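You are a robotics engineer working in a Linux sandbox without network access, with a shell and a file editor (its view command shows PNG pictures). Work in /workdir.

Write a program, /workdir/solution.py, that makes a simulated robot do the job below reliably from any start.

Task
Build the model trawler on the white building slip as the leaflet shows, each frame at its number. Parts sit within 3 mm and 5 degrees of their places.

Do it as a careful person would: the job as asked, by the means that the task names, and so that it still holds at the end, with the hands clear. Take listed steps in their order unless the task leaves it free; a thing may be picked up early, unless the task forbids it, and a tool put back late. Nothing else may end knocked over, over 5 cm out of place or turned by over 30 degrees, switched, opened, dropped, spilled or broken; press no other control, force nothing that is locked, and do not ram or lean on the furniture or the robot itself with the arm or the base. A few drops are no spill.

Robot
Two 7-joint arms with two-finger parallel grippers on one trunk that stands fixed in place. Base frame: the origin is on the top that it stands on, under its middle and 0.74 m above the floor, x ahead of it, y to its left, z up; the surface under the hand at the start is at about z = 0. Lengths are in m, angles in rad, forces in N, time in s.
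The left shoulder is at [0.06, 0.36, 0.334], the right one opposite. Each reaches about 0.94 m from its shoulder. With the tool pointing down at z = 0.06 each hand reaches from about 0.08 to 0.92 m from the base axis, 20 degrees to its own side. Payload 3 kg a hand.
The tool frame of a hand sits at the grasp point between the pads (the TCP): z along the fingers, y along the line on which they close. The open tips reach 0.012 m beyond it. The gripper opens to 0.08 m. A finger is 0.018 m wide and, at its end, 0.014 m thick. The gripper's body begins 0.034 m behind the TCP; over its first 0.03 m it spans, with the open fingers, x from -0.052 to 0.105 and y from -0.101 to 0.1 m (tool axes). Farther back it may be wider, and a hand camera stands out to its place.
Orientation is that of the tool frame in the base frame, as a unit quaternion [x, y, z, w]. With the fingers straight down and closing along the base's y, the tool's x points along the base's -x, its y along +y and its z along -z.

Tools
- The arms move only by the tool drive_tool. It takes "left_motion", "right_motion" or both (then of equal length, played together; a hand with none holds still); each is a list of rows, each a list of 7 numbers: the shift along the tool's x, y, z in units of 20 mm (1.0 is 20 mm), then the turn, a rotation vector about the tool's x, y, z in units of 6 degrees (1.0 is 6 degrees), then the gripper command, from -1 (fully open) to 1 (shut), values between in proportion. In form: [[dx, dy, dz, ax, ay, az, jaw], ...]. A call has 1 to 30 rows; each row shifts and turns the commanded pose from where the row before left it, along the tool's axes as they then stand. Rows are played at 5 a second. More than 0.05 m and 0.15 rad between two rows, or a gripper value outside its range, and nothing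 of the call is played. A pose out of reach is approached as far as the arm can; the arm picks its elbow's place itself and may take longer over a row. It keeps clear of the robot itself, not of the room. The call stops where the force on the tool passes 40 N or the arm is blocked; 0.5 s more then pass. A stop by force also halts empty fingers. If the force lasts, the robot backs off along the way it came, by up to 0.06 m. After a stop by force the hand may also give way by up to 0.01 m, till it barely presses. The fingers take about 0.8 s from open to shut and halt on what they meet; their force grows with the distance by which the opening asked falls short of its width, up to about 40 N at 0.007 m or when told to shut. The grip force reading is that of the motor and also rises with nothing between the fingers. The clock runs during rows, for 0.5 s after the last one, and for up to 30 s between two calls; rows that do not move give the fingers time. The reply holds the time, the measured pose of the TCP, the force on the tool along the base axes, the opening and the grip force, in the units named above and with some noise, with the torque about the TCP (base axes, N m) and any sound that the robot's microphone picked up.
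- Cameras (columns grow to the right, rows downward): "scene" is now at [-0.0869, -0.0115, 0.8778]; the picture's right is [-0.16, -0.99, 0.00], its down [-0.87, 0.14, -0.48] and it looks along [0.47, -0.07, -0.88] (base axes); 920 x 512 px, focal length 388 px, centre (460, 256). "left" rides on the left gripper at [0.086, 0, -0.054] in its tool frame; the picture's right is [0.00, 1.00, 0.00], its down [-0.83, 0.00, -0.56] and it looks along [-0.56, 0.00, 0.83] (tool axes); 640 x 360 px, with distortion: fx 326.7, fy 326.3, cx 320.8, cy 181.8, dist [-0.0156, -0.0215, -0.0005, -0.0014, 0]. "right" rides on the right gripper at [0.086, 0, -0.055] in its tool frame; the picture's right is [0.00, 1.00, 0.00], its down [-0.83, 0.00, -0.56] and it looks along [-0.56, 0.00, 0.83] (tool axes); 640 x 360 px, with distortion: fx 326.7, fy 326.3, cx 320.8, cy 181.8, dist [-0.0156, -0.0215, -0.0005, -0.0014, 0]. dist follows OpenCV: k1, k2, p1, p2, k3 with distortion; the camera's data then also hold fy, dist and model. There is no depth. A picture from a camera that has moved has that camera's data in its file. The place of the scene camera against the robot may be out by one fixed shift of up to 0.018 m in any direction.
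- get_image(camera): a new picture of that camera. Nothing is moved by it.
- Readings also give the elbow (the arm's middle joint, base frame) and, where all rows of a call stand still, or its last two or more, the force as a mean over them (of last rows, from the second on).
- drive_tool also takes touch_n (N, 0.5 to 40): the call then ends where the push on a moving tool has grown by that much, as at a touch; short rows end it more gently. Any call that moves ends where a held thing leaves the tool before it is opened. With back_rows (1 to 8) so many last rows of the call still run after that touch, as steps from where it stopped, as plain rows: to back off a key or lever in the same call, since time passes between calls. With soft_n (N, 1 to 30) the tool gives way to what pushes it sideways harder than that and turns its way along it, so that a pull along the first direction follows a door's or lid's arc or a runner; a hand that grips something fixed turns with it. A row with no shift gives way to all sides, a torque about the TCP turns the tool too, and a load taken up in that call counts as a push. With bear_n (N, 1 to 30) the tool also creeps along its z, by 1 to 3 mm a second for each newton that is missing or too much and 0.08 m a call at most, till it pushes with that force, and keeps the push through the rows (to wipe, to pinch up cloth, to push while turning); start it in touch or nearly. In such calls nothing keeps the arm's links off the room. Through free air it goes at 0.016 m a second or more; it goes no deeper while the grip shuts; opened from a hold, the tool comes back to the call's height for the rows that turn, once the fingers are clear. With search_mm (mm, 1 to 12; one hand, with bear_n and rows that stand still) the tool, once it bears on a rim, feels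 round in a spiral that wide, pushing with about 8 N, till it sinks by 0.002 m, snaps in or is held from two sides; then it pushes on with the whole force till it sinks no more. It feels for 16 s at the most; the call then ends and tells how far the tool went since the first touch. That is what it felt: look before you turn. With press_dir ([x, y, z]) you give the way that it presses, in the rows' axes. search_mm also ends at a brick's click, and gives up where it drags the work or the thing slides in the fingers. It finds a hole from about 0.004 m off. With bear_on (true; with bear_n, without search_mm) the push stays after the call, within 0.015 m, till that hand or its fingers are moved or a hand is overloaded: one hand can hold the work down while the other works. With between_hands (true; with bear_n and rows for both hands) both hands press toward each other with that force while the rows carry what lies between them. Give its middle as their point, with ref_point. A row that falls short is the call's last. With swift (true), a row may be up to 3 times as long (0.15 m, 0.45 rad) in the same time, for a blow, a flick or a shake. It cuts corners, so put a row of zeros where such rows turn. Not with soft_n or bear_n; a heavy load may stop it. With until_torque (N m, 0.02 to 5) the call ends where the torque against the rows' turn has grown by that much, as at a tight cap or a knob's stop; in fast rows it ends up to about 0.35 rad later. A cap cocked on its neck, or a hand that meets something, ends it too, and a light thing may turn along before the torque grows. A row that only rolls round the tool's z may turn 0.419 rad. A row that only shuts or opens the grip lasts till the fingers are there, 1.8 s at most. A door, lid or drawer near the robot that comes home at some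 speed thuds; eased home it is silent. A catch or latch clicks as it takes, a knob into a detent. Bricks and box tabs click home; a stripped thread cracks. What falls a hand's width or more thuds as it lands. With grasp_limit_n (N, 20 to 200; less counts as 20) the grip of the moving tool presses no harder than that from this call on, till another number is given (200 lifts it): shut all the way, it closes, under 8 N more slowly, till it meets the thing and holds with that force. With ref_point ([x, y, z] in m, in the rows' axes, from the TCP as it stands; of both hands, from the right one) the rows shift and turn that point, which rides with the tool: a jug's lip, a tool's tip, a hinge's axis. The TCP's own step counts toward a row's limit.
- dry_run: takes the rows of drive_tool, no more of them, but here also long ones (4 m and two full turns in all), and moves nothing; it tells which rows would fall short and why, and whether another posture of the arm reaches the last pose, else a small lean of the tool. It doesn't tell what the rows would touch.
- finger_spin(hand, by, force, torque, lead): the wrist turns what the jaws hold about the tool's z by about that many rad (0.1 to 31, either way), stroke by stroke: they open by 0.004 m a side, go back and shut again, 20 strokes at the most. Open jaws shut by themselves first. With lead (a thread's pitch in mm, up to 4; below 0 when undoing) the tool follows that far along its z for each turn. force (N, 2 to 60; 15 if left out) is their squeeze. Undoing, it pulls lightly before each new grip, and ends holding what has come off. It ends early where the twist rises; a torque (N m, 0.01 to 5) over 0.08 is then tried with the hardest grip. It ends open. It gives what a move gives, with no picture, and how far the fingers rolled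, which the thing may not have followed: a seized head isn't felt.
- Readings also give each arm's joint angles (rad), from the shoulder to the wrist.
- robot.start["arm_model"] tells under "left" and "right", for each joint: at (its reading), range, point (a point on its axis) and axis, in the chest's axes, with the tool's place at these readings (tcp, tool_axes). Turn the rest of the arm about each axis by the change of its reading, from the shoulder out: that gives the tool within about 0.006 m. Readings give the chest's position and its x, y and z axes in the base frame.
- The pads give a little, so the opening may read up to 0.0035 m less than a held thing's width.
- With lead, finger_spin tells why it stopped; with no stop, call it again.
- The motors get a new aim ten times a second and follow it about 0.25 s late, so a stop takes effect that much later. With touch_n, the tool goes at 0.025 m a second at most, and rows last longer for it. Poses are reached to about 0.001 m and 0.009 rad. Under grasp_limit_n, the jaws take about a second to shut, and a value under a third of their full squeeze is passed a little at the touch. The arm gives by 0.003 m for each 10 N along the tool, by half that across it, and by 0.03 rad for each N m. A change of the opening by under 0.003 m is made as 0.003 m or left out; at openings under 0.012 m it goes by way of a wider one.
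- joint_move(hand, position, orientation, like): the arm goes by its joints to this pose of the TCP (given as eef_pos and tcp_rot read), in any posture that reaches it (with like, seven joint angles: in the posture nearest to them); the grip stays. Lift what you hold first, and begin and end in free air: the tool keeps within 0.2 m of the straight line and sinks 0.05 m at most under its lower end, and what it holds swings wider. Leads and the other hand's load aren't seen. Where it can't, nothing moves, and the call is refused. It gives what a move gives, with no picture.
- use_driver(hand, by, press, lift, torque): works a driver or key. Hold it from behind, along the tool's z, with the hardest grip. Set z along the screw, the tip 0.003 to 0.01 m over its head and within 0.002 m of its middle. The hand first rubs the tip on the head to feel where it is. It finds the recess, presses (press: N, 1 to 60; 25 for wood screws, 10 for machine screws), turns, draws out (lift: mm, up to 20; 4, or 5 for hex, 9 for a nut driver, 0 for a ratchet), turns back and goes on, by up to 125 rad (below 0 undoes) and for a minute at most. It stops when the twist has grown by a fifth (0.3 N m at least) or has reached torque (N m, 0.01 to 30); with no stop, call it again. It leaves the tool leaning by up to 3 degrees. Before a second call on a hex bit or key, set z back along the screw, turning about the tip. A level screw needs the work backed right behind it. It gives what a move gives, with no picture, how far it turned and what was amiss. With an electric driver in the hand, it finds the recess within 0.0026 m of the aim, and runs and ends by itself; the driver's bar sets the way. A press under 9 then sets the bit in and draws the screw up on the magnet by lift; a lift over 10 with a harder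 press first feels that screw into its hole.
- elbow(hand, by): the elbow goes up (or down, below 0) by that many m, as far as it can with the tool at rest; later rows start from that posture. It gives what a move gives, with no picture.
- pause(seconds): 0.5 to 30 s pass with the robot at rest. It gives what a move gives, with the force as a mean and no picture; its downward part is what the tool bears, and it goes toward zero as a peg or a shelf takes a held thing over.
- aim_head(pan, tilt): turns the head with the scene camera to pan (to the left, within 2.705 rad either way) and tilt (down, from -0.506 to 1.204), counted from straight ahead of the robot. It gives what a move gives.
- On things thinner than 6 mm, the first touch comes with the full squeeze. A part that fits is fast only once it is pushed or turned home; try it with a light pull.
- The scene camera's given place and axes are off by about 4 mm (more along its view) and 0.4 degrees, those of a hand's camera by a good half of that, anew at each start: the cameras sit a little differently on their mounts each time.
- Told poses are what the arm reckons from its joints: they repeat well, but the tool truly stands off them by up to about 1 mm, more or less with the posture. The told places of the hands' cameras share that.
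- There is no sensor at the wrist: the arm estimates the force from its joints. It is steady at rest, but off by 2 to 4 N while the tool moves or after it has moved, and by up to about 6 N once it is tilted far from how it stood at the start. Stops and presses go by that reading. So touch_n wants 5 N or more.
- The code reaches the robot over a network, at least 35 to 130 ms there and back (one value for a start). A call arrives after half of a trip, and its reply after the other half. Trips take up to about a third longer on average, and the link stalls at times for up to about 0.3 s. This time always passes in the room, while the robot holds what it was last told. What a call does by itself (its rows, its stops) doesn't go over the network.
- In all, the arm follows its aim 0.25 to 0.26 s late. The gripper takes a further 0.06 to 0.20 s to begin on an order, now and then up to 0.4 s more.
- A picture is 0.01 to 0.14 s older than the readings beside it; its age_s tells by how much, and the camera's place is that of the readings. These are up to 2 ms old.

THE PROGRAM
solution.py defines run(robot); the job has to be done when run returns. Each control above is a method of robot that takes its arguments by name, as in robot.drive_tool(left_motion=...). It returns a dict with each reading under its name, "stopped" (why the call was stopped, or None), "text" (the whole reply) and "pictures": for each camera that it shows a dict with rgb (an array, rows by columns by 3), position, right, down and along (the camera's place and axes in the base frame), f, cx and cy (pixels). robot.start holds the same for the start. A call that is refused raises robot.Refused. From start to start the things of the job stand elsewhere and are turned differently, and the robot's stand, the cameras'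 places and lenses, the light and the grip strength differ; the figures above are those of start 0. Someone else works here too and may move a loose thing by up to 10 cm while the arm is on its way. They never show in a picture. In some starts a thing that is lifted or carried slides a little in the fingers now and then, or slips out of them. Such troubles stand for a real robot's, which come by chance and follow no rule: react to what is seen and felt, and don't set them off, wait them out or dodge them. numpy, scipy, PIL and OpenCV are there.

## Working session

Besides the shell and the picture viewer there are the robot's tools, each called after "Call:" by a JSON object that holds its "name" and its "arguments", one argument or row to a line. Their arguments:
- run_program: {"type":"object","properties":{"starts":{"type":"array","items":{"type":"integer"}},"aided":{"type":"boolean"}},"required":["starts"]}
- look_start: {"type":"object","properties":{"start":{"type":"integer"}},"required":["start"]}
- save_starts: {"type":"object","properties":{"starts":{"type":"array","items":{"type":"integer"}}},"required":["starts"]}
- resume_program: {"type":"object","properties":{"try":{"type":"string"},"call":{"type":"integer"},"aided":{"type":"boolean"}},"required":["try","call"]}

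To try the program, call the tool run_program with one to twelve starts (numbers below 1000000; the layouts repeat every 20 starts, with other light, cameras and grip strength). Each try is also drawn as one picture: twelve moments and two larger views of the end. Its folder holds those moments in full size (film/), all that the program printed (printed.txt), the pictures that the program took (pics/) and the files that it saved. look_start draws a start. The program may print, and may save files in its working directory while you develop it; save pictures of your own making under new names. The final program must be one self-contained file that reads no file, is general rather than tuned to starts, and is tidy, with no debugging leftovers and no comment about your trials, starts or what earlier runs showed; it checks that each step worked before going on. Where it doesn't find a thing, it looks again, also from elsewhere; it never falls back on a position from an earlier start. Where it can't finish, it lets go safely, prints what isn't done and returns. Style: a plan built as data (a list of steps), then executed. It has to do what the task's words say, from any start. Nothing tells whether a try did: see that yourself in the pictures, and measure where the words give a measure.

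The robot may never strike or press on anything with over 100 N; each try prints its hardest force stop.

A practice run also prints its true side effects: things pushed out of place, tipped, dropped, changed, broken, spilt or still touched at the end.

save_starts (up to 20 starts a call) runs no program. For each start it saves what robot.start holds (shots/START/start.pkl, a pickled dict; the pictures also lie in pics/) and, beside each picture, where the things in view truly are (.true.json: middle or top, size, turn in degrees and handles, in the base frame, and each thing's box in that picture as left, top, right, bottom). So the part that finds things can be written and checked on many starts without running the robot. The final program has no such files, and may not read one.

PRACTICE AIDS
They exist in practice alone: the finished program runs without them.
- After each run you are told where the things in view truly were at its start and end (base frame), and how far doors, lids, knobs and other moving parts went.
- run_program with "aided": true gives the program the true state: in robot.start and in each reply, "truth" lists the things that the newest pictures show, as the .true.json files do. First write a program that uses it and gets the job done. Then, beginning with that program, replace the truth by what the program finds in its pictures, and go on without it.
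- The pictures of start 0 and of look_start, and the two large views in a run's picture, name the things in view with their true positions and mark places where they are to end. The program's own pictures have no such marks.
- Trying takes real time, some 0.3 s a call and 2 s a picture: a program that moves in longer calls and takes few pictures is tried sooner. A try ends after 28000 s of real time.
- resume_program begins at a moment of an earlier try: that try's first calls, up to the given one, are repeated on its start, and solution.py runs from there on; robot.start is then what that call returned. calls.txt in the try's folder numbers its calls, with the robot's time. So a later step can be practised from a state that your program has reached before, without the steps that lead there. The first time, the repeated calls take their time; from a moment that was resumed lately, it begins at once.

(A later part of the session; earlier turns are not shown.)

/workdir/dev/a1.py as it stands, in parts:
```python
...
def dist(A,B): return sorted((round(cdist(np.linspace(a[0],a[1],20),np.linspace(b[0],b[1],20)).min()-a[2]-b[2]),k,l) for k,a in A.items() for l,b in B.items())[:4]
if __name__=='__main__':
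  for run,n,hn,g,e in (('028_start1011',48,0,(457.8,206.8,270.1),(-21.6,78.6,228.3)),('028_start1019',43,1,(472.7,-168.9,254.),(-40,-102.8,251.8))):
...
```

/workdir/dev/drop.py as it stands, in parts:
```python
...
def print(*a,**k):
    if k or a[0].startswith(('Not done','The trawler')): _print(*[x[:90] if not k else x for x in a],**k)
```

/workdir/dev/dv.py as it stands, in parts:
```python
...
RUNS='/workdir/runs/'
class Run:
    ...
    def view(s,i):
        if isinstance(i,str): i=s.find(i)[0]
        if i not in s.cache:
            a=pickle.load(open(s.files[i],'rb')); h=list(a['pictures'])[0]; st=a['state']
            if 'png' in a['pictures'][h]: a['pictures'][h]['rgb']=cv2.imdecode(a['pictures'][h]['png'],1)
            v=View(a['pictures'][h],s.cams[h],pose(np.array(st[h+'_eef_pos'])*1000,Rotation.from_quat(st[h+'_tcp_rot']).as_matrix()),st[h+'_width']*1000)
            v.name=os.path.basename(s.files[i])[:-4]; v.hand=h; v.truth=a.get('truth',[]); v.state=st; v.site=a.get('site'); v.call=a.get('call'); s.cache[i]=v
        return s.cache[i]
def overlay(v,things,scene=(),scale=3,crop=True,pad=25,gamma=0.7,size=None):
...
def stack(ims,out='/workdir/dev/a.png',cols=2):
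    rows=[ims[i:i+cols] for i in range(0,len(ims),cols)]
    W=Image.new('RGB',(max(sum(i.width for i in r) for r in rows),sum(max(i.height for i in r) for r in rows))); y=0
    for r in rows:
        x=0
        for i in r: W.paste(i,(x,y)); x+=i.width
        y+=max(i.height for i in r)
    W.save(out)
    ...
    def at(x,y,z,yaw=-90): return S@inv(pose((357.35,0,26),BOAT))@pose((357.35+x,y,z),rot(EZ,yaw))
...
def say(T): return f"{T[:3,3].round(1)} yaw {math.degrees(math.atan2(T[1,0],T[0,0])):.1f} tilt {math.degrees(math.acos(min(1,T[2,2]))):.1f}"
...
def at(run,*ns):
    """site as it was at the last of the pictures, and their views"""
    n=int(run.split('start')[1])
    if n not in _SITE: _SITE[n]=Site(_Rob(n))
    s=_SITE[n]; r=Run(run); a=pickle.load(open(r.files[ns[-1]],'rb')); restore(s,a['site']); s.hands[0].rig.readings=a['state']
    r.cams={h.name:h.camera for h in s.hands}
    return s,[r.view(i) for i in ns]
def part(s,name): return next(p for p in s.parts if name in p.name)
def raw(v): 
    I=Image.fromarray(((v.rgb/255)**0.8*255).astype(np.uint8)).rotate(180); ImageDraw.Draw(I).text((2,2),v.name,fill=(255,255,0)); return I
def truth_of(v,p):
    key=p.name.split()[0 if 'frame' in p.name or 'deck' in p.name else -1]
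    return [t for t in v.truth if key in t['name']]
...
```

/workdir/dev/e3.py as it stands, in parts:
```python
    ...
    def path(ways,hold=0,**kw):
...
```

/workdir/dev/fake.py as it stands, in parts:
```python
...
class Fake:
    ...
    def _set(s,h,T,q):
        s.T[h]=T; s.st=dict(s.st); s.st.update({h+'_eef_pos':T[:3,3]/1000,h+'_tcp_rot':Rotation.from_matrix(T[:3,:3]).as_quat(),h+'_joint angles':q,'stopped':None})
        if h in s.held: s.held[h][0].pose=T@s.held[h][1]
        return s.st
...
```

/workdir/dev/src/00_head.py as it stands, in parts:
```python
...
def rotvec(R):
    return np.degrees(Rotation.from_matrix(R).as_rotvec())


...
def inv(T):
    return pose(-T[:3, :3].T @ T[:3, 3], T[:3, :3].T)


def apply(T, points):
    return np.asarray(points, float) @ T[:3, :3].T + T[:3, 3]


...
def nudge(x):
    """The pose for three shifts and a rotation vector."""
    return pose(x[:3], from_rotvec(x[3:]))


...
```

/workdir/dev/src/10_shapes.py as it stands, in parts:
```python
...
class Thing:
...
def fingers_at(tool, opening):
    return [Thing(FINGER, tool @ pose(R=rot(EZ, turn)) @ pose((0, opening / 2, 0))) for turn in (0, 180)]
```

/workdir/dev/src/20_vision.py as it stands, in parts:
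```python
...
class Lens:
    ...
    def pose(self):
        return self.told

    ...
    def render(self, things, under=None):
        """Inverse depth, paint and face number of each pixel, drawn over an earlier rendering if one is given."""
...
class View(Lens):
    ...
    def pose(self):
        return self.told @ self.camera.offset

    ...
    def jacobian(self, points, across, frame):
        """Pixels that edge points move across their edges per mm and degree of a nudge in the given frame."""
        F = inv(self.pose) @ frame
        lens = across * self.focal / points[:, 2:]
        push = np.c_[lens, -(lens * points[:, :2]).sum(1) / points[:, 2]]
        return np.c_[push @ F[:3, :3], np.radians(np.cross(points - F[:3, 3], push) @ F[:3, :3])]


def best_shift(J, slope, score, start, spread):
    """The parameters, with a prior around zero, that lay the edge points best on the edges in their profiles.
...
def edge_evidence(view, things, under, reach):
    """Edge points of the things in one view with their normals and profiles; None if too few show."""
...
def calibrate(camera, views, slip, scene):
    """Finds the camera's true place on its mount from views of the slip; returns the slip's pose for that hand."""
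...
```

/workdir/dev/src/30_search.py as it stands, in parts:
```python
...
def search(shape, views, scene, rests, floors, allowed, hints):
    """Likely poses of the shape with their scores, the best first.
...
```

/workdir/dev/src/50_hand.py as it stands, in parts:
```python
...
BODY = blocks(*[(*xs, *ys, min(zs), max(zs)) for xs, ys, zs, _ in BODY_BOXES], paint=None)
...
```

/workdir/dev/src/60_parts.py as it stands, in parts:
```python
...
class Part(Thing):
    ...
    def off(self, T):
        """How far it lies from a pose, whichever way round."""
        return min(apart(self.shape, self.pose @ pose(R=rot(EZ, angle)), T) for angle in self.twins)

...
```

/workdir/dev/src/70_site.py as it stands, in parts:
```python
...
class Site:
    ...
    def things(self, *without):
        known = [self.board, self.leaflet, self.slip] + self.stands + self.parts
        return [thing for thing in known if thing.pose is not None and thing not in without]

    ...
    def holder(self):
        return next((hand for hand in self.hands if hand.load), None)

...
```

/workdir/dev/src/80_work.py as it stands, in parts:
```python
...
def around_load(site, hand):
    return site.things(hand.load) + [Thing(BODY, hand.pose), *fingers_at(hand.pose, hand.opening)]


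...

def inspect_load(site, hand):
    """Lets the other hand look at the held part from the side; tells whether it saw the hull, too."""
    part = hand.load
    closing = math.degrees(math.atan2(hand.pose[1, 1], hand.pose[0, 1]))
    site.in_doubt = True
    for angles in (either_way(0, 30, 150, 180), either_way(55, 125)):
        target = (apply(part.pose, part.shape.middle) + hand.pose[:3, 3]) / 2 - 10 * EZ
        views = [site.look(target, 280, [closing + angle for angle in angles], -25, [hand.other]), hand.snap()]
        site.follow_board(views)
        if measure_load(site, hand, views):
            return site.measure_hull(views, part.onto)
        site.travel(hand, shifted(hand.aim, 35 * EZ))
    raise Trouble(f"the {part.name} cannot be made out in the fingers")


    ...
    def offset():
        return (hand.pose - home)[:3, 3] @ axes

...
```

```bash
cd /workdir/dev && export OMP_NUM_THREADS=1 OPENBLAS_NUM_THREADS=1 && cat > t1.py <<'E'
exec(open('dv.py').read())
ims=[]
for n in (62,63,65):
    s,(v,)=at('038_start414',n); p=part(s,'mast'); h=s.holder
    print(n,say(p.pose),truth_of(v,p))
    ims.append(overlay(v,[p],around_load(s,h),size=(500,500),pad=30))
s,(v,)=at('038_start414',66); ims.append(raw(v))
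stack(ims)
E
python3 t1.py; cat src/20_vision.py; sed -n '/def mast_shape/,/^def /p' src/10_shapes.py
```

```text
62 [357.8 -63.1 189.1] yaw -89.5 tilt 0.3 [{'name': 'trawler mast', 'centre': [0.358, -0.062, 0.172], 'size': [0.01, 0.01, 0.09], 'yaw': -122.0, 'tilt': 0, 'foot_top_z': [0.127, 0.217]}]
63 [357.8 -63.1 189.1] yaw -89.5 tilt 0.3 [{'name': 'trawler mast', 'centre': [0.358, -0.062, 0.172], 'size': [0.01, 0.01, 0.09], 'yaw': -122.0, 'tilt': 0, 'foot_top_z': [0.127, 0.217]}]
65 [358.  -63.5 193.4] yaw -90.1 tilt 0.4 [{'name': 'trawler mast', 'centre': [0.358, -0.066, 0.179], 'size': [0.01, 0.01, 0.09], 'yaw': -123.0, 'tilt': 1, 'foot_top_z': [0.133, 0.224]}]
# ------------------------------------------------------------------ vision

NEAR = 8.0  # nothing nearer to the lens is drawn


def clipped(corners):
    """The part of a polygon (camera axes) that lies beyond NEAR."""
    kept = []
    for a, b in zip(corners, np.roll(corners, -1, 0)):
        if a[2] >= NEAR:
            kept.append(a)
        if (a[2] >= NEAR) != (b[2] >= NEAR):
            kept.append(a + (b - a) * (NEAR - a[2]) / (b[2] - a[2]))
    return np.array(kept)


class Camera:
    """What is learnt about one hand camera: its true place on its mount and its colour cast."""

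    def __init__(self):
        self.offset = np.eye(4)
        self.casts = []

    @property
    def cast(self):
        return np.median(self.casts[:6], axis=0)


class Lens:
    """A pinhole camera that can draw things."""

    def __init__(self, place, focal, centre, size):
        self.told, self.fingers = place, []
        self.focal, self.centre, self.size = np.array(focal), np.array(centre), np.array(size)

    @property
    def pose(self):
        return self.told

    def pixels(self, points):
        """Picture places of points in camera axes."""
        return points[..., :2] / np.maximum(points[..., 2:], 1e-3) * self.focal + self.centre

    def inside(self, px, margin=0):
        return ((px >= margin) & (px <= self.size - 1 - margin)).all(-1)

    def shows(self, shape, T):
        return self.inside(self.pixels(apply(inv(self.pose) @ T, shape.outline))).mean() > 0.15

    def index(self, px):
        px = np.clip(np.rint(px), 0, self.size - 1).astype(np.intp)
        return px[..., 1], px[..., 0]

    def render(self, things, under=None):
        """Inverse depth, paint and face number of each pixel, drawn over an earlier rendering if one is given."""
        if under is None:
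            shape = tuple(self.size[::-1])
            under = np.zeros(shape, np.float32), np.full(shape, UNKNOWN, np.int8), np.zeros(shape, np.int32)
            things = self.fingers + list(things)
        nearness, paints, faces = (layer.copy() for layer in under)
        number = faces.max()
        for thing in things:
            T = inv(self.pose) @ thing.pose
            corners, starts, normals = thing.shape.table[:3]
            corners, normals = apply(T, corners), normals @ T[:3, :3].T
            offsets = (corners[starts[:-1]] * normals).sum(1)
            for i in np.flatnonzero(offsets < -1e-3):
                polygon = corners[starts[i]:starts[i + 1]]
                if polygon[:, 2].min() < NEAR:
                    polygon = clipped(polygon)
                    if len(polygon) < 3:
                        continue
                px = self.pixels(polygon)
                low = np.maximum(np.floor(px.min(0)), 0).astype(int)
                high = np.minimum(np.ceil(px.max(0)) + 1, self.size).astype(int)
                if (high <= low).any():
                    continue
                mask = np.zeros(tuple((high - low)[::-1]), np.uint8)
                cv2.fillPoly(mask, [np.rint((px - low) * 16).astype(np.int32)], 1, shift=4)
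                slope = normals[i] / offsets[i]
                x, y = ((np.arange(low[k], high[k]) - self.centre[k]) / self.focal[k] * slope[k] for k in (0, 1))
                near = np.clip(y[:, None] + x + slope[2], 1 / polygon[:, 2].max(), 1 / polygon[:, 2].min())
                window = np.s_[low[1]:high[1], low[0]:high[0]]
                front = (mask > 0) & (near > nearness[window])
                nearness[window][front] = near[front]
                paints[window][front] = thing.shape.faces[i][2]
                faces[window][front] = number + 1 + i
            number += len(normals)
        return nearness, paints, faces


class View(Lens):
    """One undistorted picture from a hand camera."""

    def __init__(self, picture, camera, hand_pose, opening):
        axes = Rotation.from_matrix(np.array([picture[k] for k in ("right", "down", "along")], float).T)
        rgb = np.asarray(picture["rgb"], np.float32)
        super().__init__(pose(np.array(picture["position"]) * 1000, axes.as_matrix()),
                         (picture["f"], picture.get("fy", picture["f"])), (picture["cx"], picture["cy"]),
                         rgb.shape[1::-1])
        self.camera, self.hand_pose = camera, hand_pose
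        K = np.array([[self.focal[0], 0, self.centre[0]], [0, self.focal[1], self.centre[1]], [0, 0, 1]])
        maps = cv2.initUndistortRectifyMap(K, np.array(picture.get("dist", [0] * 5), float), None, K,
                                           tuple(self.size), cv2.CV_32FC1)
        self.rgb = np.clip(cv2.remap(rgb, *maps, cv2.INTER_CUBIC, borderMode=cv2.BORDER_REPLICATE), 0, 255)
        self.fingers = fingers_at(hand_pose, opening)
        tint = self._tint()[::3, ::3].reshape(-1, 3)
        grey = tint[np.abs(tint[:, :2]).max(1) < 0.22]
        if len(grey) > 100:
            camera.casts.append(np.median(grey[grey[:, 2] >= np.median(grey[:, 2]), :2], axis=0))

    def _tint(self):
        logs = np.log(cv2.GaussianBlur(self.rgb, (0, 0), 0.7) + 4)
        return np.dstack([logs[..., 0] - logs[..., 1], logs[..., 2] - logs[..., 1], logs.mean(2)])

    @property
    def pose(self):
        return self.told @ self.camera.offset

    @cached_property
    def tint(self):
        """Tints without the colour cast; brightness against white, judged by the lightest pixels or the mat."""
        tint = self._tint() - np.float32([*self.camera.cast, 0])
        mat = tint[..., 2][np.abs(tint[..., :2] - np.mean(PAINTS["mat"][:2], 0)).max(2) < 0.05]
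        tint[..., 2] -= max(np.percentile(tint[..., 2], 97), np.percentile(mat, 75) + 0.6 if len(mat) > 5000 else 0)
        return tint

    @cached_property
    def misfit(self):
        """For each paint, how much worse than the best paint it fits each pixel; last, an unknown paint."""
        a, b, light = self.tint.transpose(2, 0, 1).copy()
        costs = []
        for (a0, b0), (a1, b1), radius, dark, bright in PAINTS.values():
            da, db = a1 - a0, b1 - b0
            share = np.clip(((a - a0) * da + (b - b0) * db) / (da * da + db * db), 0, 1)
            off = ((a - a0 - share * da) ** 2 + (b - b0 - share * db) ** 2) / radius ** 2
            costs.append(3 * np.log1p((off + ((light - np.clip(light, dark, bright)) / 0.15) ** 2) / 4))
        costs = np.array(costs)
        costs -= costs.min(0)
        return np.concatenate([costs, np.full_like(costs[:1], 1.0)]).astype(np.float16)

    def edge_points(self, thing, layers):
        """Points on the thing's visible edges (camera axes), their picture normals and the paints on both sides."""
        T = inv(self.pose) @ thing.pose
        corners, starts, normals, ends, sides, sharp = thing.shape.table
        facing = ((apply(T, corners[starts[:-1]]) * (normals @ T[:3, :3].T)).sum(1) < 0)[sides]
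        ends = apply(T, ends[(facing[:, 0] != facing[:, 1]) | (facing[:, 0] & sharp)])
        length = np.linalg.norm(ends[:, 1] - ends[:, 0], axis=1)
        counts = np.ceil(length * self.focal[0] / np.maximum(ends[..., 2].min(1), 40) / 2).astype(int)
        edge = np.repeat(np.arange(len(ends)), counts)
        share = (np.arange(len(edge)) - np.repeat(np.cumsum(counts) - counts, counts) + 0.5) / counts[edge]
        along = (ends[:, 1] - ends[:, 0])[edge]
        points = ends[edge, 0] + share[:, None] * along
        px = self.pixels(points)
        step = self.pixels(points + along / counts[edge, None] * 0.01) - px
        travelled = np.cumsum(np.minimum(np.linalg.norm(step, axis=1) * 100, 4)) // 4
        across = unit(step)[:, ::-1] * (1, -1)
        nearness, paints, faces = layers
        a, b = self.index(px - 1.6 * across), self.index(px + 1.6 * across)
        behind = 1 / np.maximum(np.minimum.reduce([nearness[a], nearness[b], nearness[self.index(px)]]), 1e-6)
        hidden = points[:, 2] > 1 / np.maximum(nearness[self.index(px)], 1e-6) + 10
        keep = (np.diff(travelled, prepend=-1) > 0) & (points[:, 2] > NEAR) & self.inside(px, 3)
        keep &= (faces[a] != faces[b]) & (points[:, 2] < behind + 1.0) & ~hidden
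        return points[keep], across[keep], paints[a][keep], paints[b][keep]

    def profiles(self, px, across, paint_a, paint_b, reach):
        """Across each edge point, in half pixels: the picture's slope and how much it looks like that edge."""
        steps = np.arange(-2 * reach - 4, 2 * reach + 5) / 2
        line = px[:, None] + steps[:, None] * across[:, None]
        beside = across[:, None, ::-1] * (1, -1)
        rgb = sum(cv2.remap(self.rgb, *np.float32(line + k * beside).transpose(2, 0, 1), cv2.INTER_LINEAR,
                            borderMode=cv2.BORDER_REPLICATE) for k in (-1.2, 0, 1.2)) / 3
        opponent = rgb @ np.float32([[0.2, 1, 0], [0.2, -1, -1], [0.2, 0, 1]])
        slope = np.linalg.norm(gaussian_filter1d(opponent, 1.4, axis=1, order=1), axis=2)
        contrast = slope / (gaussian_filter1d(rgb.mean(2), 4, axis=1) + 25)
        ridge = slope / (maximum_filter1d(slope, 7, axis=1) + 1e-6)
        index = self.index(line)
        like_a, like_b = (np.exp(-0.5 * self.misfit[(paint[:, None], *index)].astype(np.float32))
                          for paint in (paint_a, paint_b))

        def gate(like, like_other, paint, other, side):
            here = np.s_[:, :-8] if side > 0 else np.s_[:, 8:]
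            known = (paint != UNKNOWN)[:, None]
            open_side = 1 - 0.6 * like_other[here] * (other != UNKNOWN)[:, None]
            return 0.15 + 0.85 * np.where(known, like[here], open_side)

        gates = gate(like_a, like_b, paint_a, paint_b, 1) * gate(like_b, like_a, paint_b, paint_a, -1)
        score = (contrast ** 2 / (contrast ** 2 + 0.012 ** 2) * ridge ** 4)[:, 4:-4] * gates
        return slope[:, 4:-4], score * self.inside(line[:, 4:-4], 1)

    def jacobian(self, points, across, frame):
        """Pixels that edge points move across their edges per mm and degree of a nudge in the given frame."""
        F = inv(self.pose) @ frame
        lens = across * self.focal / points[:, 2:]
        push = np.c_[lens, -(lens * points[:, :2]).sum(1) / points[:, 2]]
        return np.c_[push @ F[:3, :3], np.radians(np.cross(points - F[:3, 3], push) @ F[:3, :3])]


def best_shift(J, slope, score, start, spread):
    """The parameters, with a prior around zero, that lay the edge points best on the edges in their profiles.

    The profiles were taken at `start`. Also returns the share of the points that found an edge,
    in which those count more that tell more about the parameters.
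    """
    count, width = score.shape
    reach, rows = (width - 1) / 4, np.arange(count)
    J, start = J * spread, start / spread
    weight = min(1.0, 40 / count)

    def cell(x):
        return np.clip(np.rint(((x - start) @ J.T + reach) * 2), 0, width - 1).astype(np.intp)

    crowd = start[None]
    for blur in (reach / 2, reach / 3, reach / 5, 0.9, 0.6):
        merit = np.log(0.1 + gaussian_filter1d(maximum_filter1d(score, 1 + 2 * int(blur), axis=1), blur, axis=1))
        merit[:, [0, -1]] = np.log(0.1)
        stride = np.linalg.cholesky(np.linalg.inv(np.eye(len(start)) + J.T @ J / count / blur ** 2))
        crowd = np.vstack([crowd, crowd[RNG.integers(len(crowd), size=700)]
                           + RNG.normal(size=(700, len(start))) @ stride.T * RNG.uniform(0.2, 1, (700, 1))])
        total = weight * merit[rows, cell(crowd)].sum(1) - (crowd ** 2).sum(1) / 2
        crowd = crowd[np.argsort(-total)[:12]]
    x = crowd[0]
    peaks = np.pad((slope[:, 1:-1] >= slope[:, :-2]) & (slope[:, 1:-1] > slope[:, 2:]), ((0, 0), (1, 1)))
    places = np.arange(width) / 2 - reach
    for blur in (1.0, 0.8, 0.6, 0.6, 0.6):
        expected = J @ (x - start)
        pull = score * peaks / (1 + ((places - expected[:, None]) / blur) ** 2) ** 2
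        k = np.clip(pull.argmax(1), 1, width - 2)
        before, top, after = slope[rows, k - 1], slope[rows, k], slope[rows, k + 1]
        found = places[k] + np.clip((after - before) / (4 * (2 * top - before - after) + 1e-9), -0.3, 0.3)
        w = pull[rows, k] * weight / 0.5 ** 2
        information = np.eye(len(x)) + J.T @ (J * w[:, None])
        x = np.linalg.solve(information, J.T @ (w * (found + J @ start)))
    support = np.minimum(1, 2.5 * score[rows, k]) * peaks[rows, k] * (np.abs(found - J @ (x - start)) < 1.2)
    leverage = (J @ np.linalg.inv(np.eye(len(x)) + J.T @ J) * J).sum(1)
    return x * spread, float(np.average(support, weights=leverage + leverage.mean() / 2))


@dataclass
class Fit:
    pose: np.ndarray
    change: np.ndarray = field(default_factory=lambda: np.zeros(6))
    support: float = 0.0    # share of the expected edges that the pictures show
    match: float = 0.0      # how well the pixels have the expected paints, 0 to 1
    points: int = 0
    square: bool = False    # it was taken to lie flat in one of its rests

    @property
    def merit(self):
        return (self.support + 0.06 * self.square) * math.sqrt(self.match)

    @property
    def sound(self):
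        return self.support > 0.42 and self.match > 0.48 and self.points >= 30


def edge_evidence(view, things, under, reach):
    """Edge points of the things in one view with their normals and profiles; None if too few show."""
    layers = view.render(things, under)
    points, across, a, b = (np.concatenate(x) for x in zip(*(view.edge_points(t, layers) for t in things)))
    if len(points) < 6:
        return None
    pick = RNG.permutation(len(points))[:700]
    points, across = points[pick], across[pick]
    return (points, across, *view.profiles(view.pixels(points), across, a[pick], b[pick], reach))


def paint_match(views, unders, things):
    """How well the things' paints show where they should: the mean over the paints, the worst counted twice."""
    sums = np.zeros((2, UNKNOWN + 1))
    for view, under in zip(views, unders):
        _, paints, faces = view.render(things, under)
        rows, columns = np.nonzero(faces > under[2].max())
        paint = paints[rows, columns]
        around = view.index(np.c_[columns, rows] + np.array([[(0, 0)], [(1, 0)], [(-1, 0)], [(0, 1)], [(0, -1)]]))
        like = np.exp(-0.5 * view.misfit[(paint, *around)].astype(np.float32).min(0))
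        sums += [np.bincount(paint, w, UNKNOWN + 1) for w in (like, None)]
    shown = sums[1, :UNKNOWN] >= 25
    if not shown.any():
        return 0.0
    shares = sums[0, :UNKNOWN][shown] / sums[1, :UNKNOWN][shown]
    return float(np.r_[shares, shares.min()].mean())


def fit(things, views, scene, frame, spread, reaches=(12, 5, 3)):
    """Moves the things as one body, by a nudge of `frame` within `spread`, onto their edges in the views.

    The scene holds what else is known to stand there. The result's pose is that of the moved frame.
    """
    spread = np.maximum(np.asarray(spread, float), 1e-3)
    unders = [view.render(scene) for view in views]
    x, result = np.zeros(6), Fit(frame)

    def moved():
        return [Thing(t.shape, frame @ nudge(x) @ inv(frame) @ t.pose) for t in things]

    for reach in reaches:
        pivot = pose(apply(frame, x[:3]), frame[:3, :3])
        seen = [(view, edge_evidence(view, moved(), under, reach)) for view, under in zip(views, unders)]
        seen = [(view.jacobian(e[0], e[1], pivot), e[2], e[3]) for view, e in seen if e]
        if not seen:
            return Fit(frame)
        x, support = best_shift(*(np.concatenate(column) for column in zip(*seen)), x, spread)
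        result = Fit(frame @ nudge(x), x, support, points=sum(len(J) for J, _, _ in seen))
    result.match = paint_match(views, unders, moved())
    return result


def calibrate(camera, views, slip, scene):
    """Finds the camera's true place on its mount from views of the slip; returns the slip's pose for that hand."""
    spread = np.array([3, 3, 3, 0.3, 0.3, 0.3, 6, 6, 0.5, 0.15, 0.1, 1.5])
    start, x = slip.pose, np.zeros(12)
    for reach in (16, 8, 4, 3):
        camera.offset, here = nudge(x[:6]), Thing(slip.shape, start @ nudge(x[6:]))
        seen = [(view, edge_evidence(view, [here], view.render(scene), reach)) for view in views]
        seen = [(np.c_[-view.jacobian(e[0], e[1], view.pose), view.jacobian(e[0], e[1], here.pose)], e[2], e[3])
                for view, e in seen if e]
        x, support = best_shift(*(np.concatenate(column) for column in zip(*seen)), x, spread)
    camera.offset = nudge(x[:6])
    return start @ nudge(x[6:]), support


def mast_shape():
    """Origin: 62 mm above its foot."""
    s = Shape()
    profile = [(-0.5, 4, "spar"), (15.5, 4, "spar"), (16, 5, "spar"), (52, 5, "spar"), (84.5, 3.5, "white"),
               (85, 4.3, "white"), (89, 4.3, "white"), (91.5, 2.2, None)]
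    for (z0, r0, paint), (z1, r1, _) in zip(profile, profile[1:]):
        s.loft(lifted(circle(0, 0, r0), 2, z0 - 62), lifted(circle(0, 0, r1), 2, z1 - 62), paint)
    return s


def finger_shape():
```

View /workdir/dev/a.png

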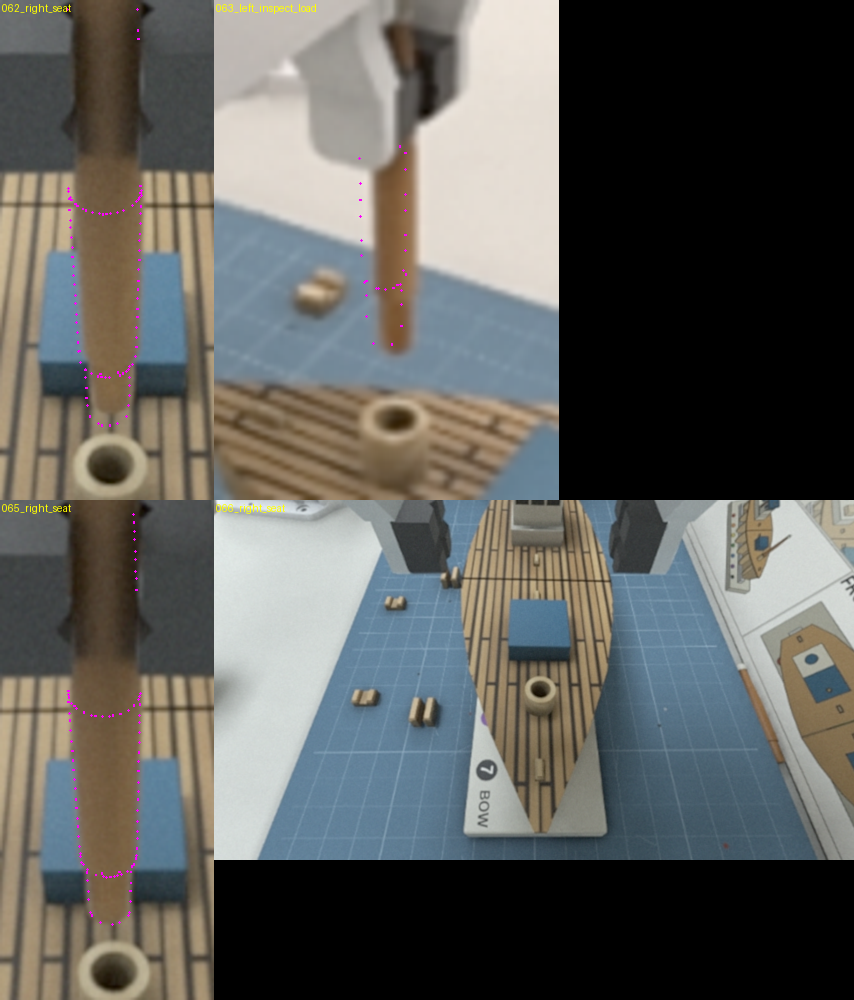

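```bash
cd /workdir/dev && export OMP_NUM_THREADS=1 OPENBLAS_NUM_THREADS=1 && cat > t1.py <<'E'
exec(open('dv.py').read())
ims=[]
s,(v,)=at('038_start414',63); p=part(s,'mast'); h=s.holder
ims.append(overlay(v,[p,s.slip,*s.built,*s.stands,*fingers_at(h.pose,h.opening)],[s.board,Thing(BODY,h.pose)],scale=2.4,crop=(100,0,560,360)))
for hh in s.hands: print(hh.name,hh.camera.offset[:3,3],rotvec(hh.camera.offset[:3,:3]))
stack(ims)
E
python3 t1.py; grep -h "PLAN mast" ../runs/03[5-8]*/log.txt | sed 's/.* at /at /; s/ x \[.*z/ z/' | cut -c1-40| sort | uniq -c; grep -i "calib" ../runs/038_start414/log.txt | grep -v SNAP | cut -c1-200
```

```text
left [-1.42  0.31 -0.71] [-0.12 -0.27  0.  ]
right [-1.14 -2.53  2.71] [-0.    0.09 -0.03]
     22 at [0. 0. 8.] z [ 0.  0. -1.] w 9 cost 1
      1 at [0. 0. 8.] z [ 0.15 -0.09 -0.98] w 9 
      2 at [0. 0. 8.] z [-0.09  0.15 -0.98] w 9 
      1 at [0. 0. 8.] z [-0.15 -0.09 -0.98] w 9 
```

View /workdir/dev/a.png

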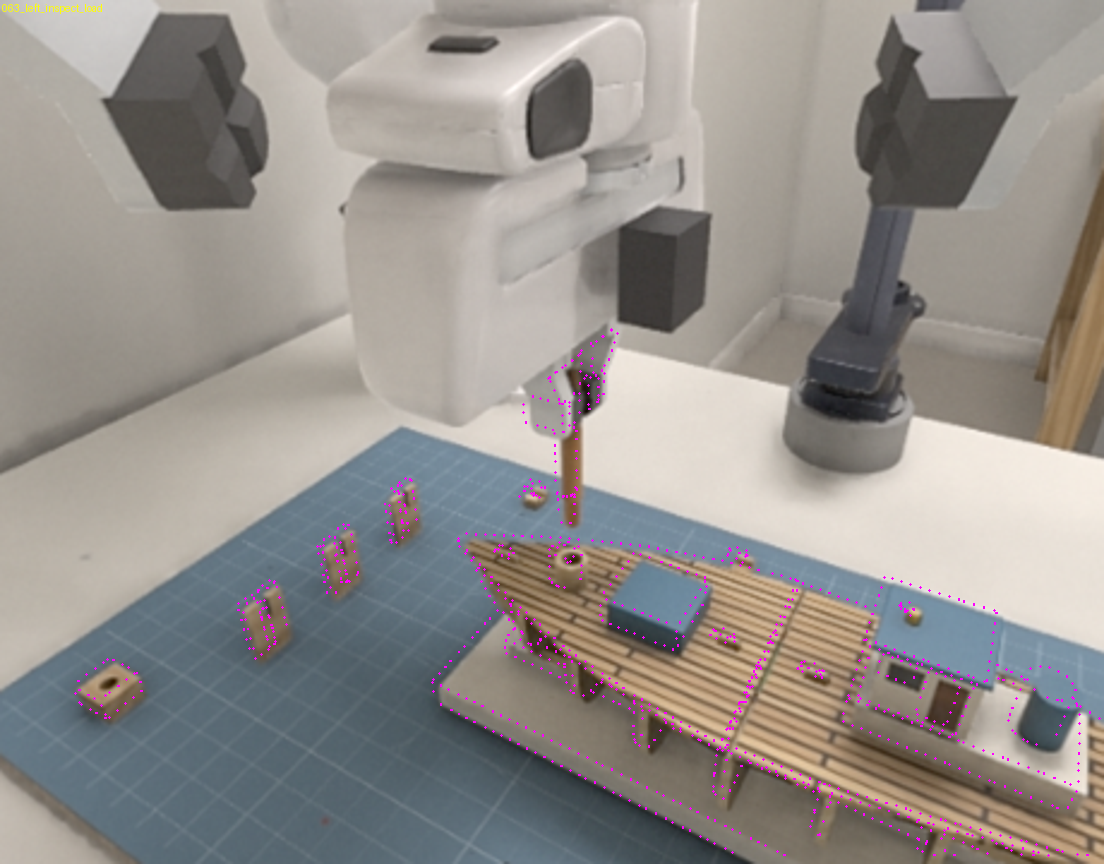

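```bash
cd /workdir/dev && export OMP_NUM_THREADS=1 OPENBLAS_NUM_THREADS=1 && cat > t2.py <<'E'
exec(open('dv.py').read())
def register(view,things,scene,spread=np.array([1,1,1,0.4,0.4,0.3])):
    x=np.zeros(6); told=view.told; off=view.camera.offset
    for reach in (10,5,3):
        e=edge_evidence(view,things,view.render(scene),reach)
        if not e: return x,0,0
        x,sup=best_shift(-view.jacobian(e[0],e[1],view.pose),e[2],e[3],x,spread)
        view.told=told@off@nudge(x)@inv(off)
    return x,sup,len(e[0])
import re
if __name__=='__main__':
  pat=sys.argv[2]
  for run in sorted(glob.glob(RUNS+sys.argv[1])):
    run=os.path.basename(run); r=Run(run)
    for i,f in enumerate(r.files):
        if re.search(pat,os.path.basename(f)):
            s,(v,)=at(run,i)
            if s.slip.pose is None: continue
            if 'inspect_load' in f and s.holder and s.holder.name==v.hand: continue
            P=v.pose.copy()
            x,sup,n=register(v,[s.slip,*s.built],s.things(s.slip,*s.built))
            d=apply(v.pose,(0,0,280))-apply(P,(0,0,280))
            print(run,v.name,x,round(sup,2),n,'at280',d@P[:3,:3], 'q',np.round(v.state[v.hand+'_joint angles'],1))
E
python3 t2.py 038_start414 left; python3 t2.py '03[3-8]_*' inspect_load
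```

```text
038_start414 007_left_calibrate [-0.68  0.84 -0.52 -0.44 -0.14 -0.08] 0.8 700 at280 [-1.34  2.98 -0.53] q [ 0.8 -0.   0.   2.6  0.2  0.7  0.6]
038_start414 008_left_calibrate [-0.39  0.18 -0.41 -0.09 -0.15 -0.11] 1.0 700 at280 [-1.15  0.64 -0.41] q [ 1.   0.2 -0.   2.2 -0.3  1.3 -0.4]
038_start414 009_left_calibrate [-0.58  0.09 -1.13 -0.18  0.13 -0.16] 0.99 655 at280 [ 0.06  0.97 -1.13] q [ 0.8 -0.1  0.   2.7  0.   0.5 -0.8]
038_start414 010_left_calibrate [-0.77 -0.55 -0.78  0.14 -0.34 -0.13] 0.81 700 at280 [-2.44 -1.24 -0.79] q [ 0.7 -0.1  0.1  2.8 -0.8  0.3 -1.6]
038_start414 011_left_survey [ 0.27  0.16 -0.29 -0.05  0.37 -0.08] 0.83 171 at280 [ 2.07  0.43 -0.29] q [-0.1 -0.7  0.   2.9 -0.3  0.8 -1.7]
038_start414 012_left_survey [ 0.11  0.19 -0.1  -0.29  0.22 -0.05] 0.96 442 at280 [ 1.21  1.63 -0.11] q [ 0.  -0.8  0.   2.9  0.   1.2  0. ]
038_start414 013_left_reach_for [-0.09 -0.52  0.03 -0.01  0.13 -0.18] 0.66 700 at280 [ 0.56 -0.46  0.03] q [ 0.9  0.   0.1  2.8 -0.   0.3 -0.6]
038_start414 014_left_seat [-0.2   0.31 -0.88  0.14  0.16 -0.2 ] 0.92 295 at280 [ 0.56 -0.36 -0.89] q [ 0.8  0.1 -0.   2.6 -0.   0.4 -0.8]
038_start414 015_left_seat [-0.27  0.17 -0.57  0.01  0.17  0.  ] 0.85 700 at280 [ 0.58  0.12 -0.57] q [ 0.8  0.1 -0.   2.6 -0.   0.4 -0.8]
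038_start414 019_left_reach_for [0. 0. 0. 0. 0. 0.] 0 0 at280 [0. 0. 0.] q [ 1.2  0.6 -0.   1.8  0.   0.7 -0.4]
038_start414 020_left_seat [-0.14 -0.46 -0.7  -0.17  0.17 -0.13] 0.78 700 at280 [ 0.68  0.39 -0.71] q [ 0.6 -0.2  0.   2.7 -0.   0.5  0.7]
038_start414 021_left_seat [-1.15  0.13  0.48  0.07  0.1  -0.07] 0.65 700 at280 [-0.63 -0.19  0.48] q [ 0.6 -0.   0.   2.7  0.   0.4  0.6]
038_start414 022_left_reach_for [0. 0. 0. 0. 0. 0.] 0 0 at280 [0. 0. 0.] q [ 0.1  0.1 -0.   2.7  0.   0.4  1.6]
038_start414 023_left_seat [-0.74 -0.45  0.33  0.05  0.15 -0.12] 0.8 700 at280 [-0.02 -0.7   0.33] q [ 0.6 -0.1  0.1  2.7  0.   0.6  0.7]
038_start414 024_left_seat [-0.88  0.23  0.36  0.21  0.03 -0.01] 0.73 700 at280 [-0.72 -0.8   0.35] q [0.7 0.  0.  2.7 0.  0.4 0.7]
038_start414 031_left_reach_for [0. 0. 0. 0. 0. 0.] 0 0 at280 [0. 0. 0.] q [ 1.1  0.7  0.   1.7 -0.   0.8 -0.4]
038_start414 032_left_seat [-0.21  0.64  0.14 -0.07  0.31 -0.09] 0.69 700 at280 [1.3  0.98 0.14] q [ 0.9  0.1  0.1  2.4 -0.   0.6 -2.2]
038_start414 033_left_seat [-0.62 -0.3   0.2  -0.08  0.17  0.07] 0.67 700 at280 [0.2  0.07 0.2 ] q [ 0.9  0.2  0.   2.4 -0.   0.5 -2.2]
038_start414 034_left_reach_for [ 0.41 -0.07 -0.9  -0.11  0.2  -0.08] 0.73 130 at280 [ 1.37  0.45 -0.91] q [ 0.3  0.  -0.1  2.8 -0.   0.3 -1.4]
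038_start414 035_left_seat [-0.39 -0.13  0.34 -0.25  0.2   0.1 ] 0.74 700 at280 [0.57 1.1  0.34] q [ 1.   0.1  0.   2.3 -0.   0.7 -2.1]
038_start414 036_left_seat [-0.77 -0.23  0.26 -0.11  0.18  0.05] 0.73 700 at280 [0.09 0.31 0.26] q [ 0.9  0.3  0.1  2.3 -0.   0.5 -2.1]
038_start414 047_left_reach_for [-0.14 -0.09 -0.45 -0.13  0.14 -0.02] 0.54 209 at280 [ 0.53  0.54 -0.45] q [ 1.2  0.3  0.   2.5  0.   0.4 -0.3]
038_start414 048_left_seat [-0.18 -0.12  0.51 -0.07  0.02  0.17] 0.66 700 at280 [-0.06  0.22  0.51] q [ 0.9  0.  -0.1  2.7  0.   0.4 -0.8]
038_start414 049_left_seat [-0.35 -0.19  0.24 -0.01  0.   -0.  ] 0.71 700 at280 [-0.34 -0.15  0.24] q [ 0.8  0.   0.   2.7  0.   0.4 -0.7]
038_start414 050_left_confirm [-0.25 -0.07  0.1  -0.11  0.07 -0.03] 0.75 700 at280 [0.09 0.47 0.1 ] q [ 0.8 -0.1  0.   2.7 -0.1  0.7 -0.9]
038_start414 051_left_confirm [-0.1   0.23 -0.12  0.09  0.11  0.01] 0.75 700 at280 [ 0.41 -0.18 -0.12] q [ 0.7 -0.1  0.1  2.7  0.1  0.7  0.3]
038_start414 052_left_reach_for [0.18 0.2  0.26 0.04 0.14 0.01] 0.67 139 at280 [0.85 0.02 0.25] q [0.4 0.2 0.  2.5 0.  0.4 1. ]
038_start414 053_left_seat [-1.07 -0.08 -0.15  0.13  0.35  0.09] 0.8 365 at280 [ 0.65 -0.72 -0.16] q [ 0.6 -0.2  0.   2.8  0.   0.6  1.1]
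038_start414 054_left_seat [-0.33  0.33 -0.16  0.09  0.29 -0.1 ] 0.68 700 at280 [ 1.11 -0.09 -0.16] q [ 0.6 -0.2  0.1  2.8  0.   0.5  1.1]
038_start414 055_left_reach_for [ 0.25 -0.57  0.04  0.34  0.18  0.03] 0.63 166 at280 [ 1.13 -2.25  0.04] q [ 0.8  0.4 -0.   2.2 -0.2  0.4 -2.2]
038_start414 056_left_seat [-0.1   0.3  -0.26  0.04  0.26  0.04] 0.68 700 at280 [ 1.15  0.12 -0.26] q [ 0.8  0.1  0.1  2.5 -0.3  0.4 -2. ]
038_start414 057_left_seat [-1.22  1.02  0.06  0.19  0.14 -0.03] 0.68 700 at280 [-0.55  0.11  0.06] q [ 0.8  0.1  0.1  2.5 -0.3  0.4 -2. ]
038_start414 063_left_inspect_load [ 0.27  0.37 -0.1  -0.39  0.34 -0.01] 0.62 700 at280 [ 1.93  2.29 -0.11] q [ 0.5  0.2 -0.   1.8  0.4  1.4 -2.2]
033_start1007 027_left_inspect_load [-0.06  0.3   0.07  0.    0.04 -0.  ] 0.64 700 at280 [0.14 0.29 0.07] q [ 0.3 -0.2 -0.1  2.4  0.4  1.2 -2.3]
033_start1011 036_right_inspect_load [-0.02  0.14  0.06 -0.01 -0.02  0.05] 0.69 700 at280 [-0.12  0.17  0.06] q [ 0.3 -0.  -0.   2.1  0.4  1.3 -2.2]
033_start1011 054_left_inspect_load [-0.19  0.    0.38 -0.05 -0.   -0.22] 0.73 700 at280 [-0.2   0.25  0.38] q [ 0.1 -0.1 -0.   2.3  0.3  1.3 -2.6]
033_start1011 068_left_inspect_load [-0.03  0.33 -0.24 -0.11  0.16 -0.25] 0.69 700 at280 [ 0.76  0.85 -0.24] q [ 0.4  0.1  0.   1.9  0.3  1.4 -2.3]
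033_start1019 015_right_inspect_load [-0.18  0.06 -0.03 -0.05 -0.07  0.15] 0.75 686 at280 [-0.54  0.29 -0.03] q [ 0.3  0.  -0.   2.3  0.3  1.2 -2.5]
033_start205 056_right_inspect_load [-0.22  0.09 -0.07  0.04 -0.04  0.02] 0.66 700 at280 [-0.4  -0.11 -0.07] q [ 0.6  0.3  0.1  1.8  0.4  1.2 -2.1]
033_start212 015_left_inspect_load [ 0.22  0.11  0.05 -0.19  0.07  0.01] 0.76 612 at280 [0.58 1.03 0.05] q [ 0.4  0.2 -0.   2.   0.4  1.3 -2.4]
033_start213 030_left_inspect_load [ 0.02  0.23 -0.14 -0.01  0.1  -0.01] 0.72 700 at280 [ 0.5   0.26 -0.14] q [ 0.7  0.2  0.   2.   0.5  1.1 -1.9]
033_start213 060_left_inspect_load [ 0.04  0.04 -0.09 -0.04 -0.05  0.07] 0.66 700 at280 [-0.18  0.25 -0.09] q [ 0.5  0.2 -0.   1.9  0.4  1.4 -2.3]
033_start216 058_left_inspect_load [-0.07  0.01 -0.14  0.    0.04 -0.06] 0.68 700 at280 [ 0.11  0.01 -0.14] q [ 0.5  0.2  0.   1.8  0.4  1.4 -2.2]
036_start217 011_left_inspect_load [ 0.14 -0.09 -0.43  0.04 -0.04  0.14] 0.63 700 at280 [-0.03 -0.29 -0.43] q [ 0.4  0.1 -0.   1.8  0.4  1.4 -2.3]
036_start217 019_left_inspect_load [ 0.05  0.08 -0.23 -0.07 -0.04  0.06] 0.58 700 at280 [-0.17  0.4  -0.23] q [ 0.4  0.1 -0.   1.9  0.3  1.4 -2.3]
037_start213 015_right_inspect_load [-0.18  0.01  0.24 -0.08  0.01  0.03] 0.77 693 at280 [-0.12  0.39  0.24] q [ 0.3  0.   0.   2.3  0.3  1.2 -2.5]
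037_start300 058_left_inspect_load [ 0.05 -0.04  0.01 -0.12 -0.01  0.21] 0.69 700 at280 [0.01 0.56 0.01] q [ 0.6  0.3  0.   1.7  0.4  1.4 -2.2]
037_start301 024_right_inspect_load [-0.28  0.41 -0.04 -0.02 -0.04  0.02] 0.87 451 at280 [-0.47  0.5  -0.04] q [ 0.8 -0.7 -0.1  2.9  0.4  0.5 -0.9]
037_start309 044_left_inspect_load [ 0.22 -0.07 -0.04  0.08  0.03  0.17] 0.66 700 at280 [ 0.39 -0.46 -0.04] q [ 0.2  0.  -0.   2.1  0.3  1.3 -2.5]
037_start318 015_left_inspect_load [ 0.24 -0.04  0.09 -0.13  0.02 -0.02] 0.85 622 at280 [0.33 0.57 0.09] q [ 0.4  0.2 -0.   2.   0.4  1.3 -2.4]
037_start318 065_left_inspect_load [ 0.17 -0.01  0.17 -0.07  0.04 -0.02] 0.71 700 at280 [0.37 0.35 0.17] q [ 0.3  0.1 -0.   2.   0.3  1.4 -2.4]
037_start319 053_right_inspect_load [-0.06  0.13  0.22 -0.1   0.09 -0.13] 0.7 630 at280 [0.4  0.62 0.22] q [ 0.  -0.3 -0.   2.6  0.4  1.1 -2.3]
037_start319 064_left_inspect_load [-0.01 -0.13  0.06 -0.09 -0.14  0.24] 0.62 700 at280 [-0.67  0.32  0.05] q [ 0.6  0.5  0.1  1.4  0.4  1.5 -2. ]
038_start410 030_left_inspect_load [-0.56  0.39 -0.04  0.05  0.08 -0.33] 0.76 700 at280 [-0.19  0.16 -0.04] q [ 0.4 -0.1 -0.1  2.3  0.4  1.2 -2.2]
038_start411 058_left_inspect_load [ 0.2   0.18 -0.25 -0.13  0.07 -0.03] 0.69 700 at280 [ 0.54  0.82 -0.25] q [ 0.4  0.1 -0.   1.9  0.4  1.4 -2.3]
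038_start414 063_left_inspect_load [ 0.3   0.36 -0.08 -0.4   0.34 -0.02] 0.64 700 at280 [ 1.98  2.29 -0.09] q [ 0.5  0.2 -0.   1.8  0.4  1.4 -2.2]
038_start416 027_left_inspect_load [-0.09  0.21 -0.22 -0.06  0.08 -0.04] 0.72 634 at280 [ 0.31  0.51 -0.22] q [ 0.2 -0.3 -0.   2.4  0.4  1.2 -2.1]
038_start416 086_right_inspect_load [-0.02  0.1   0.01 -0.02 -0.03  0.01] 0.56 524 at280 [-0.19  0.23  0.01] q [ 0.3 -0.2 -0.   2.5  0.5  1.1 -2.1]
038_start437 029_right_inspect_load [ 0.33 -0.06  0.14 -0.01 -0.03 -0.08] 0.83 448 at280 [0.17 0.01 0.14] q [ 1.  -0.4 -0.   2.7  0.4  0.4 -0.7]
```

```bash
cd /workdir/dev && export OMP_NUM_THREADS=1 OPENBLAS_NUM_THREADS=1 && cat > t3.py <<'E'
exec(open('dv.py').read())
run='038_start414'
s,vs=at(run,7,8,9,10,20); vs=vs[:4]; cam=s.hands[0].camera
print(cam.offset[:3,3],rotvec(cam.offset[:3,:3]),say(s.slip.pose))
ims=[overlay(v,[s.slip],[],size=(800,500),pad=10) for v in vs]; stack(ims)
S=s.slip.pose
s0,_=at(run,7); S0=s0.slip.pose.copy(); print('start',say(S0))
s,vs=at(run,7,8,9,10,20); vs=vs[:4]
for k in range(6):
    T,sup=calibrate(cam,vs,Thing(s.slip.shape,S0 if k<4 else S),[])
    print(cam.offset[:3,3],rotvec(cam.offset[:3,:3]),say(T),sup)
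E
python3 t3.py; grep -h "CALIB" ../runs/038_start414/log.txt; head -30 ../runs/038_start414/log.txt | cut -c1-200
```

```text
[-1.42  0.31 -0.71] [-0.12 -0.27  0.  ] [357.3  50.1  26.1] yaw -90.0 tilt 0.1
start [359.2  50.3  26.1] yaw -89.9 tilt 0.1
[-1.37  0.26 -0.78] [-0.14 -0.28  0.  ] [357.3  50.2  26. ] yaw -90.1 tilt 0.1 0.8098516902892736
[-1.4   0.27 -0.59] [-0.13 -0.26  0.01] [357.3  50.3  26. ] yaw -90.1 tilt 0.1 0.8099022576139137
[-1.37  0.29 -0.53] [-0.12 -0.27  0.  ] [357.3  50.2  26. ] yaw -90.1 tilt 0.1 0.807052243085388
[-1.42  0.27 -0.72] [-0.14 -0.27  0.  ] [357.3  50.2  26. ] yaw -90.0 tilt 0.1 0.8071845825024908
[-1.45  0.32 -0.54] [-0.12 -0.26  0.01] [357.3  50.3  26. ] yaw -90.1 tilt 0.1 0.808654641682867
[-1.48  0.32 -0.46] [-0.12 -0.24  0.02] [357.3  50.2  26. ] yaw -90.1 tilt 0.1 0.8146297450045497
#1 t3   j l [422.2 298.  398.5] err [-0.1  0.3 -0.4] [-0.2  0.1  0. ] F [ 1.  -0.9 -1.5] w80.1 
#2 t5   j l [329.7 350.1 638.9] err [-0.1 -0.2  0.1] [ 0.   0.  -0.2] F [ 0.8 -0.3 -1.4] w80.1 
#3 t7   j r [340.4   0.  283.9] err [-0.8 -0.2 -0.3] [ 0.1 -0.2 -0. ] F [-1.6 -0.6  0.6] w80.1 
#4 t7 SNAP 0 right find_slip 
#4 t7 IDENT slip 0.5s s0.65 m0.93 n700 [359.2  50.3  26.1] yaw -89.9 tilt 0.1 | s0.72 m0.89 n700 [359.2  52.   26.1] yaw -89.9 tilt 0.2
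#4 t7 IDENT leaflet 0.3s s0.62 m0.80 n207 [551.7  50.6   1.5] yaw -1.3 tilt 28.0 | s0.60 m0.80 n210 [551.9  50.7   1.5] yaw -1.3 tilt 28.0 | s0.51 m0.79 n214 [547.8  49.8   1.5] yaw 0.2 tilt 28.0
#5 t10   j r [334.   50.3 149.8] err [ 0.6 -0.4  0.2] [-0.2  0.3 -0.1] F [-0.9 -1.2  0.3] w80.1 
#6 t10 SNAP 1 right calibrate 
#7 t12   j r [344.2  91.4 183.2] err [ 0.   0.5 -0.4] [ 0.3 -0.1  0.2] F [-1.7 -0.2  0.4] w80.1 
#8 t12 SNAP 2 right calibrate 
#9 t14   j r [344.2  16.1 150.3] err [ 0.1 -0.3 -0. ] [-0.2 -0.2  0. ] F [1.2 0.2 1.8] w80.1 
#10 t14 SNAP 3 right calibrate 
#11 t17   j r [335.1  50.3 159.4] err [ 0.  -0.4 -0.2] [-0.1 -0.3 -0. ] F [-0.3 -0.9  0.2] w80.1 
#12 t17 SNAP 4 right calibrate 
#12 t17 CAL [-1.14 -2.53  2.71] [357.3  49.9  26.2] yaw -90.0 tilt 0.1 0.8901911021323408
#13 t20   j r [ 372.7 -298.7  255.5] err [ 0.  -0.1 -0.1] [ 0.2 -0.   0. ] F [-0.6  0.2 -1. ] w80.1 
#14 t20 SNAP 5 right survey 
#15 t23   j r [ 308.8 -249.7  255.5] err [-0.2 -0.  -0.2] [-0.1  0.2  0. ] F [ 1.7  2.2 -0.7] w80.1 
#16 t23 SNAP 6 right survey 
#17 t27   j r [ 329.9 -349.9  638.9] err [-0.3 -0.2 -0.1] [-0.2  0.   0.2] F [-0.9  0.4 -0.5] w80.1 
#18 t29   j l [331.8 200.6 394.6] err [-0.2  0.  -0.2] [ 0.1 -0.1  0. ] F [ 0.7 -0.4 -0.5] w80.1 
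#19 t31   j l [334.   50.3 149.8] err [-0.4  0.2  0.4] [-0.1 -0.   0. ] F [-0.1  0.5 -0.2] w80.1 
#20 t31 SNAP 7 left calibrate 
#21 t34   j l [344.2   9.3 183.2] err [-0.1  0.1 -0. ] [-0.1 -0.1 -0.1] F [ 0.3  0.7 -2.1] w80.1 
#22 t34 SNAP 8 left calibrate 
#23 t36   j l [344.2  84.6 150.3] err [0.2 0.3 0.1] [ 0.  -0.2 -0.2] F [ 0.5 -1.6 -1.1] w80.1 
#24 t36 SNAP 9 left calibrate 
#25 t38   j l [335.1  50.3 159.4] err [ 0.3 -0.   0.2] [ 0.2  0.1 -0.2] F [ 0.7  0.7 -1.3] w80.1 
#26 t38 SNAP 10 left calibrate 
#26 t38 CAL [-1.42  0.31 -0.71] [357.3  50.3  26. ] yaw -90.0 tilt 0.1 0.799742486222895
```

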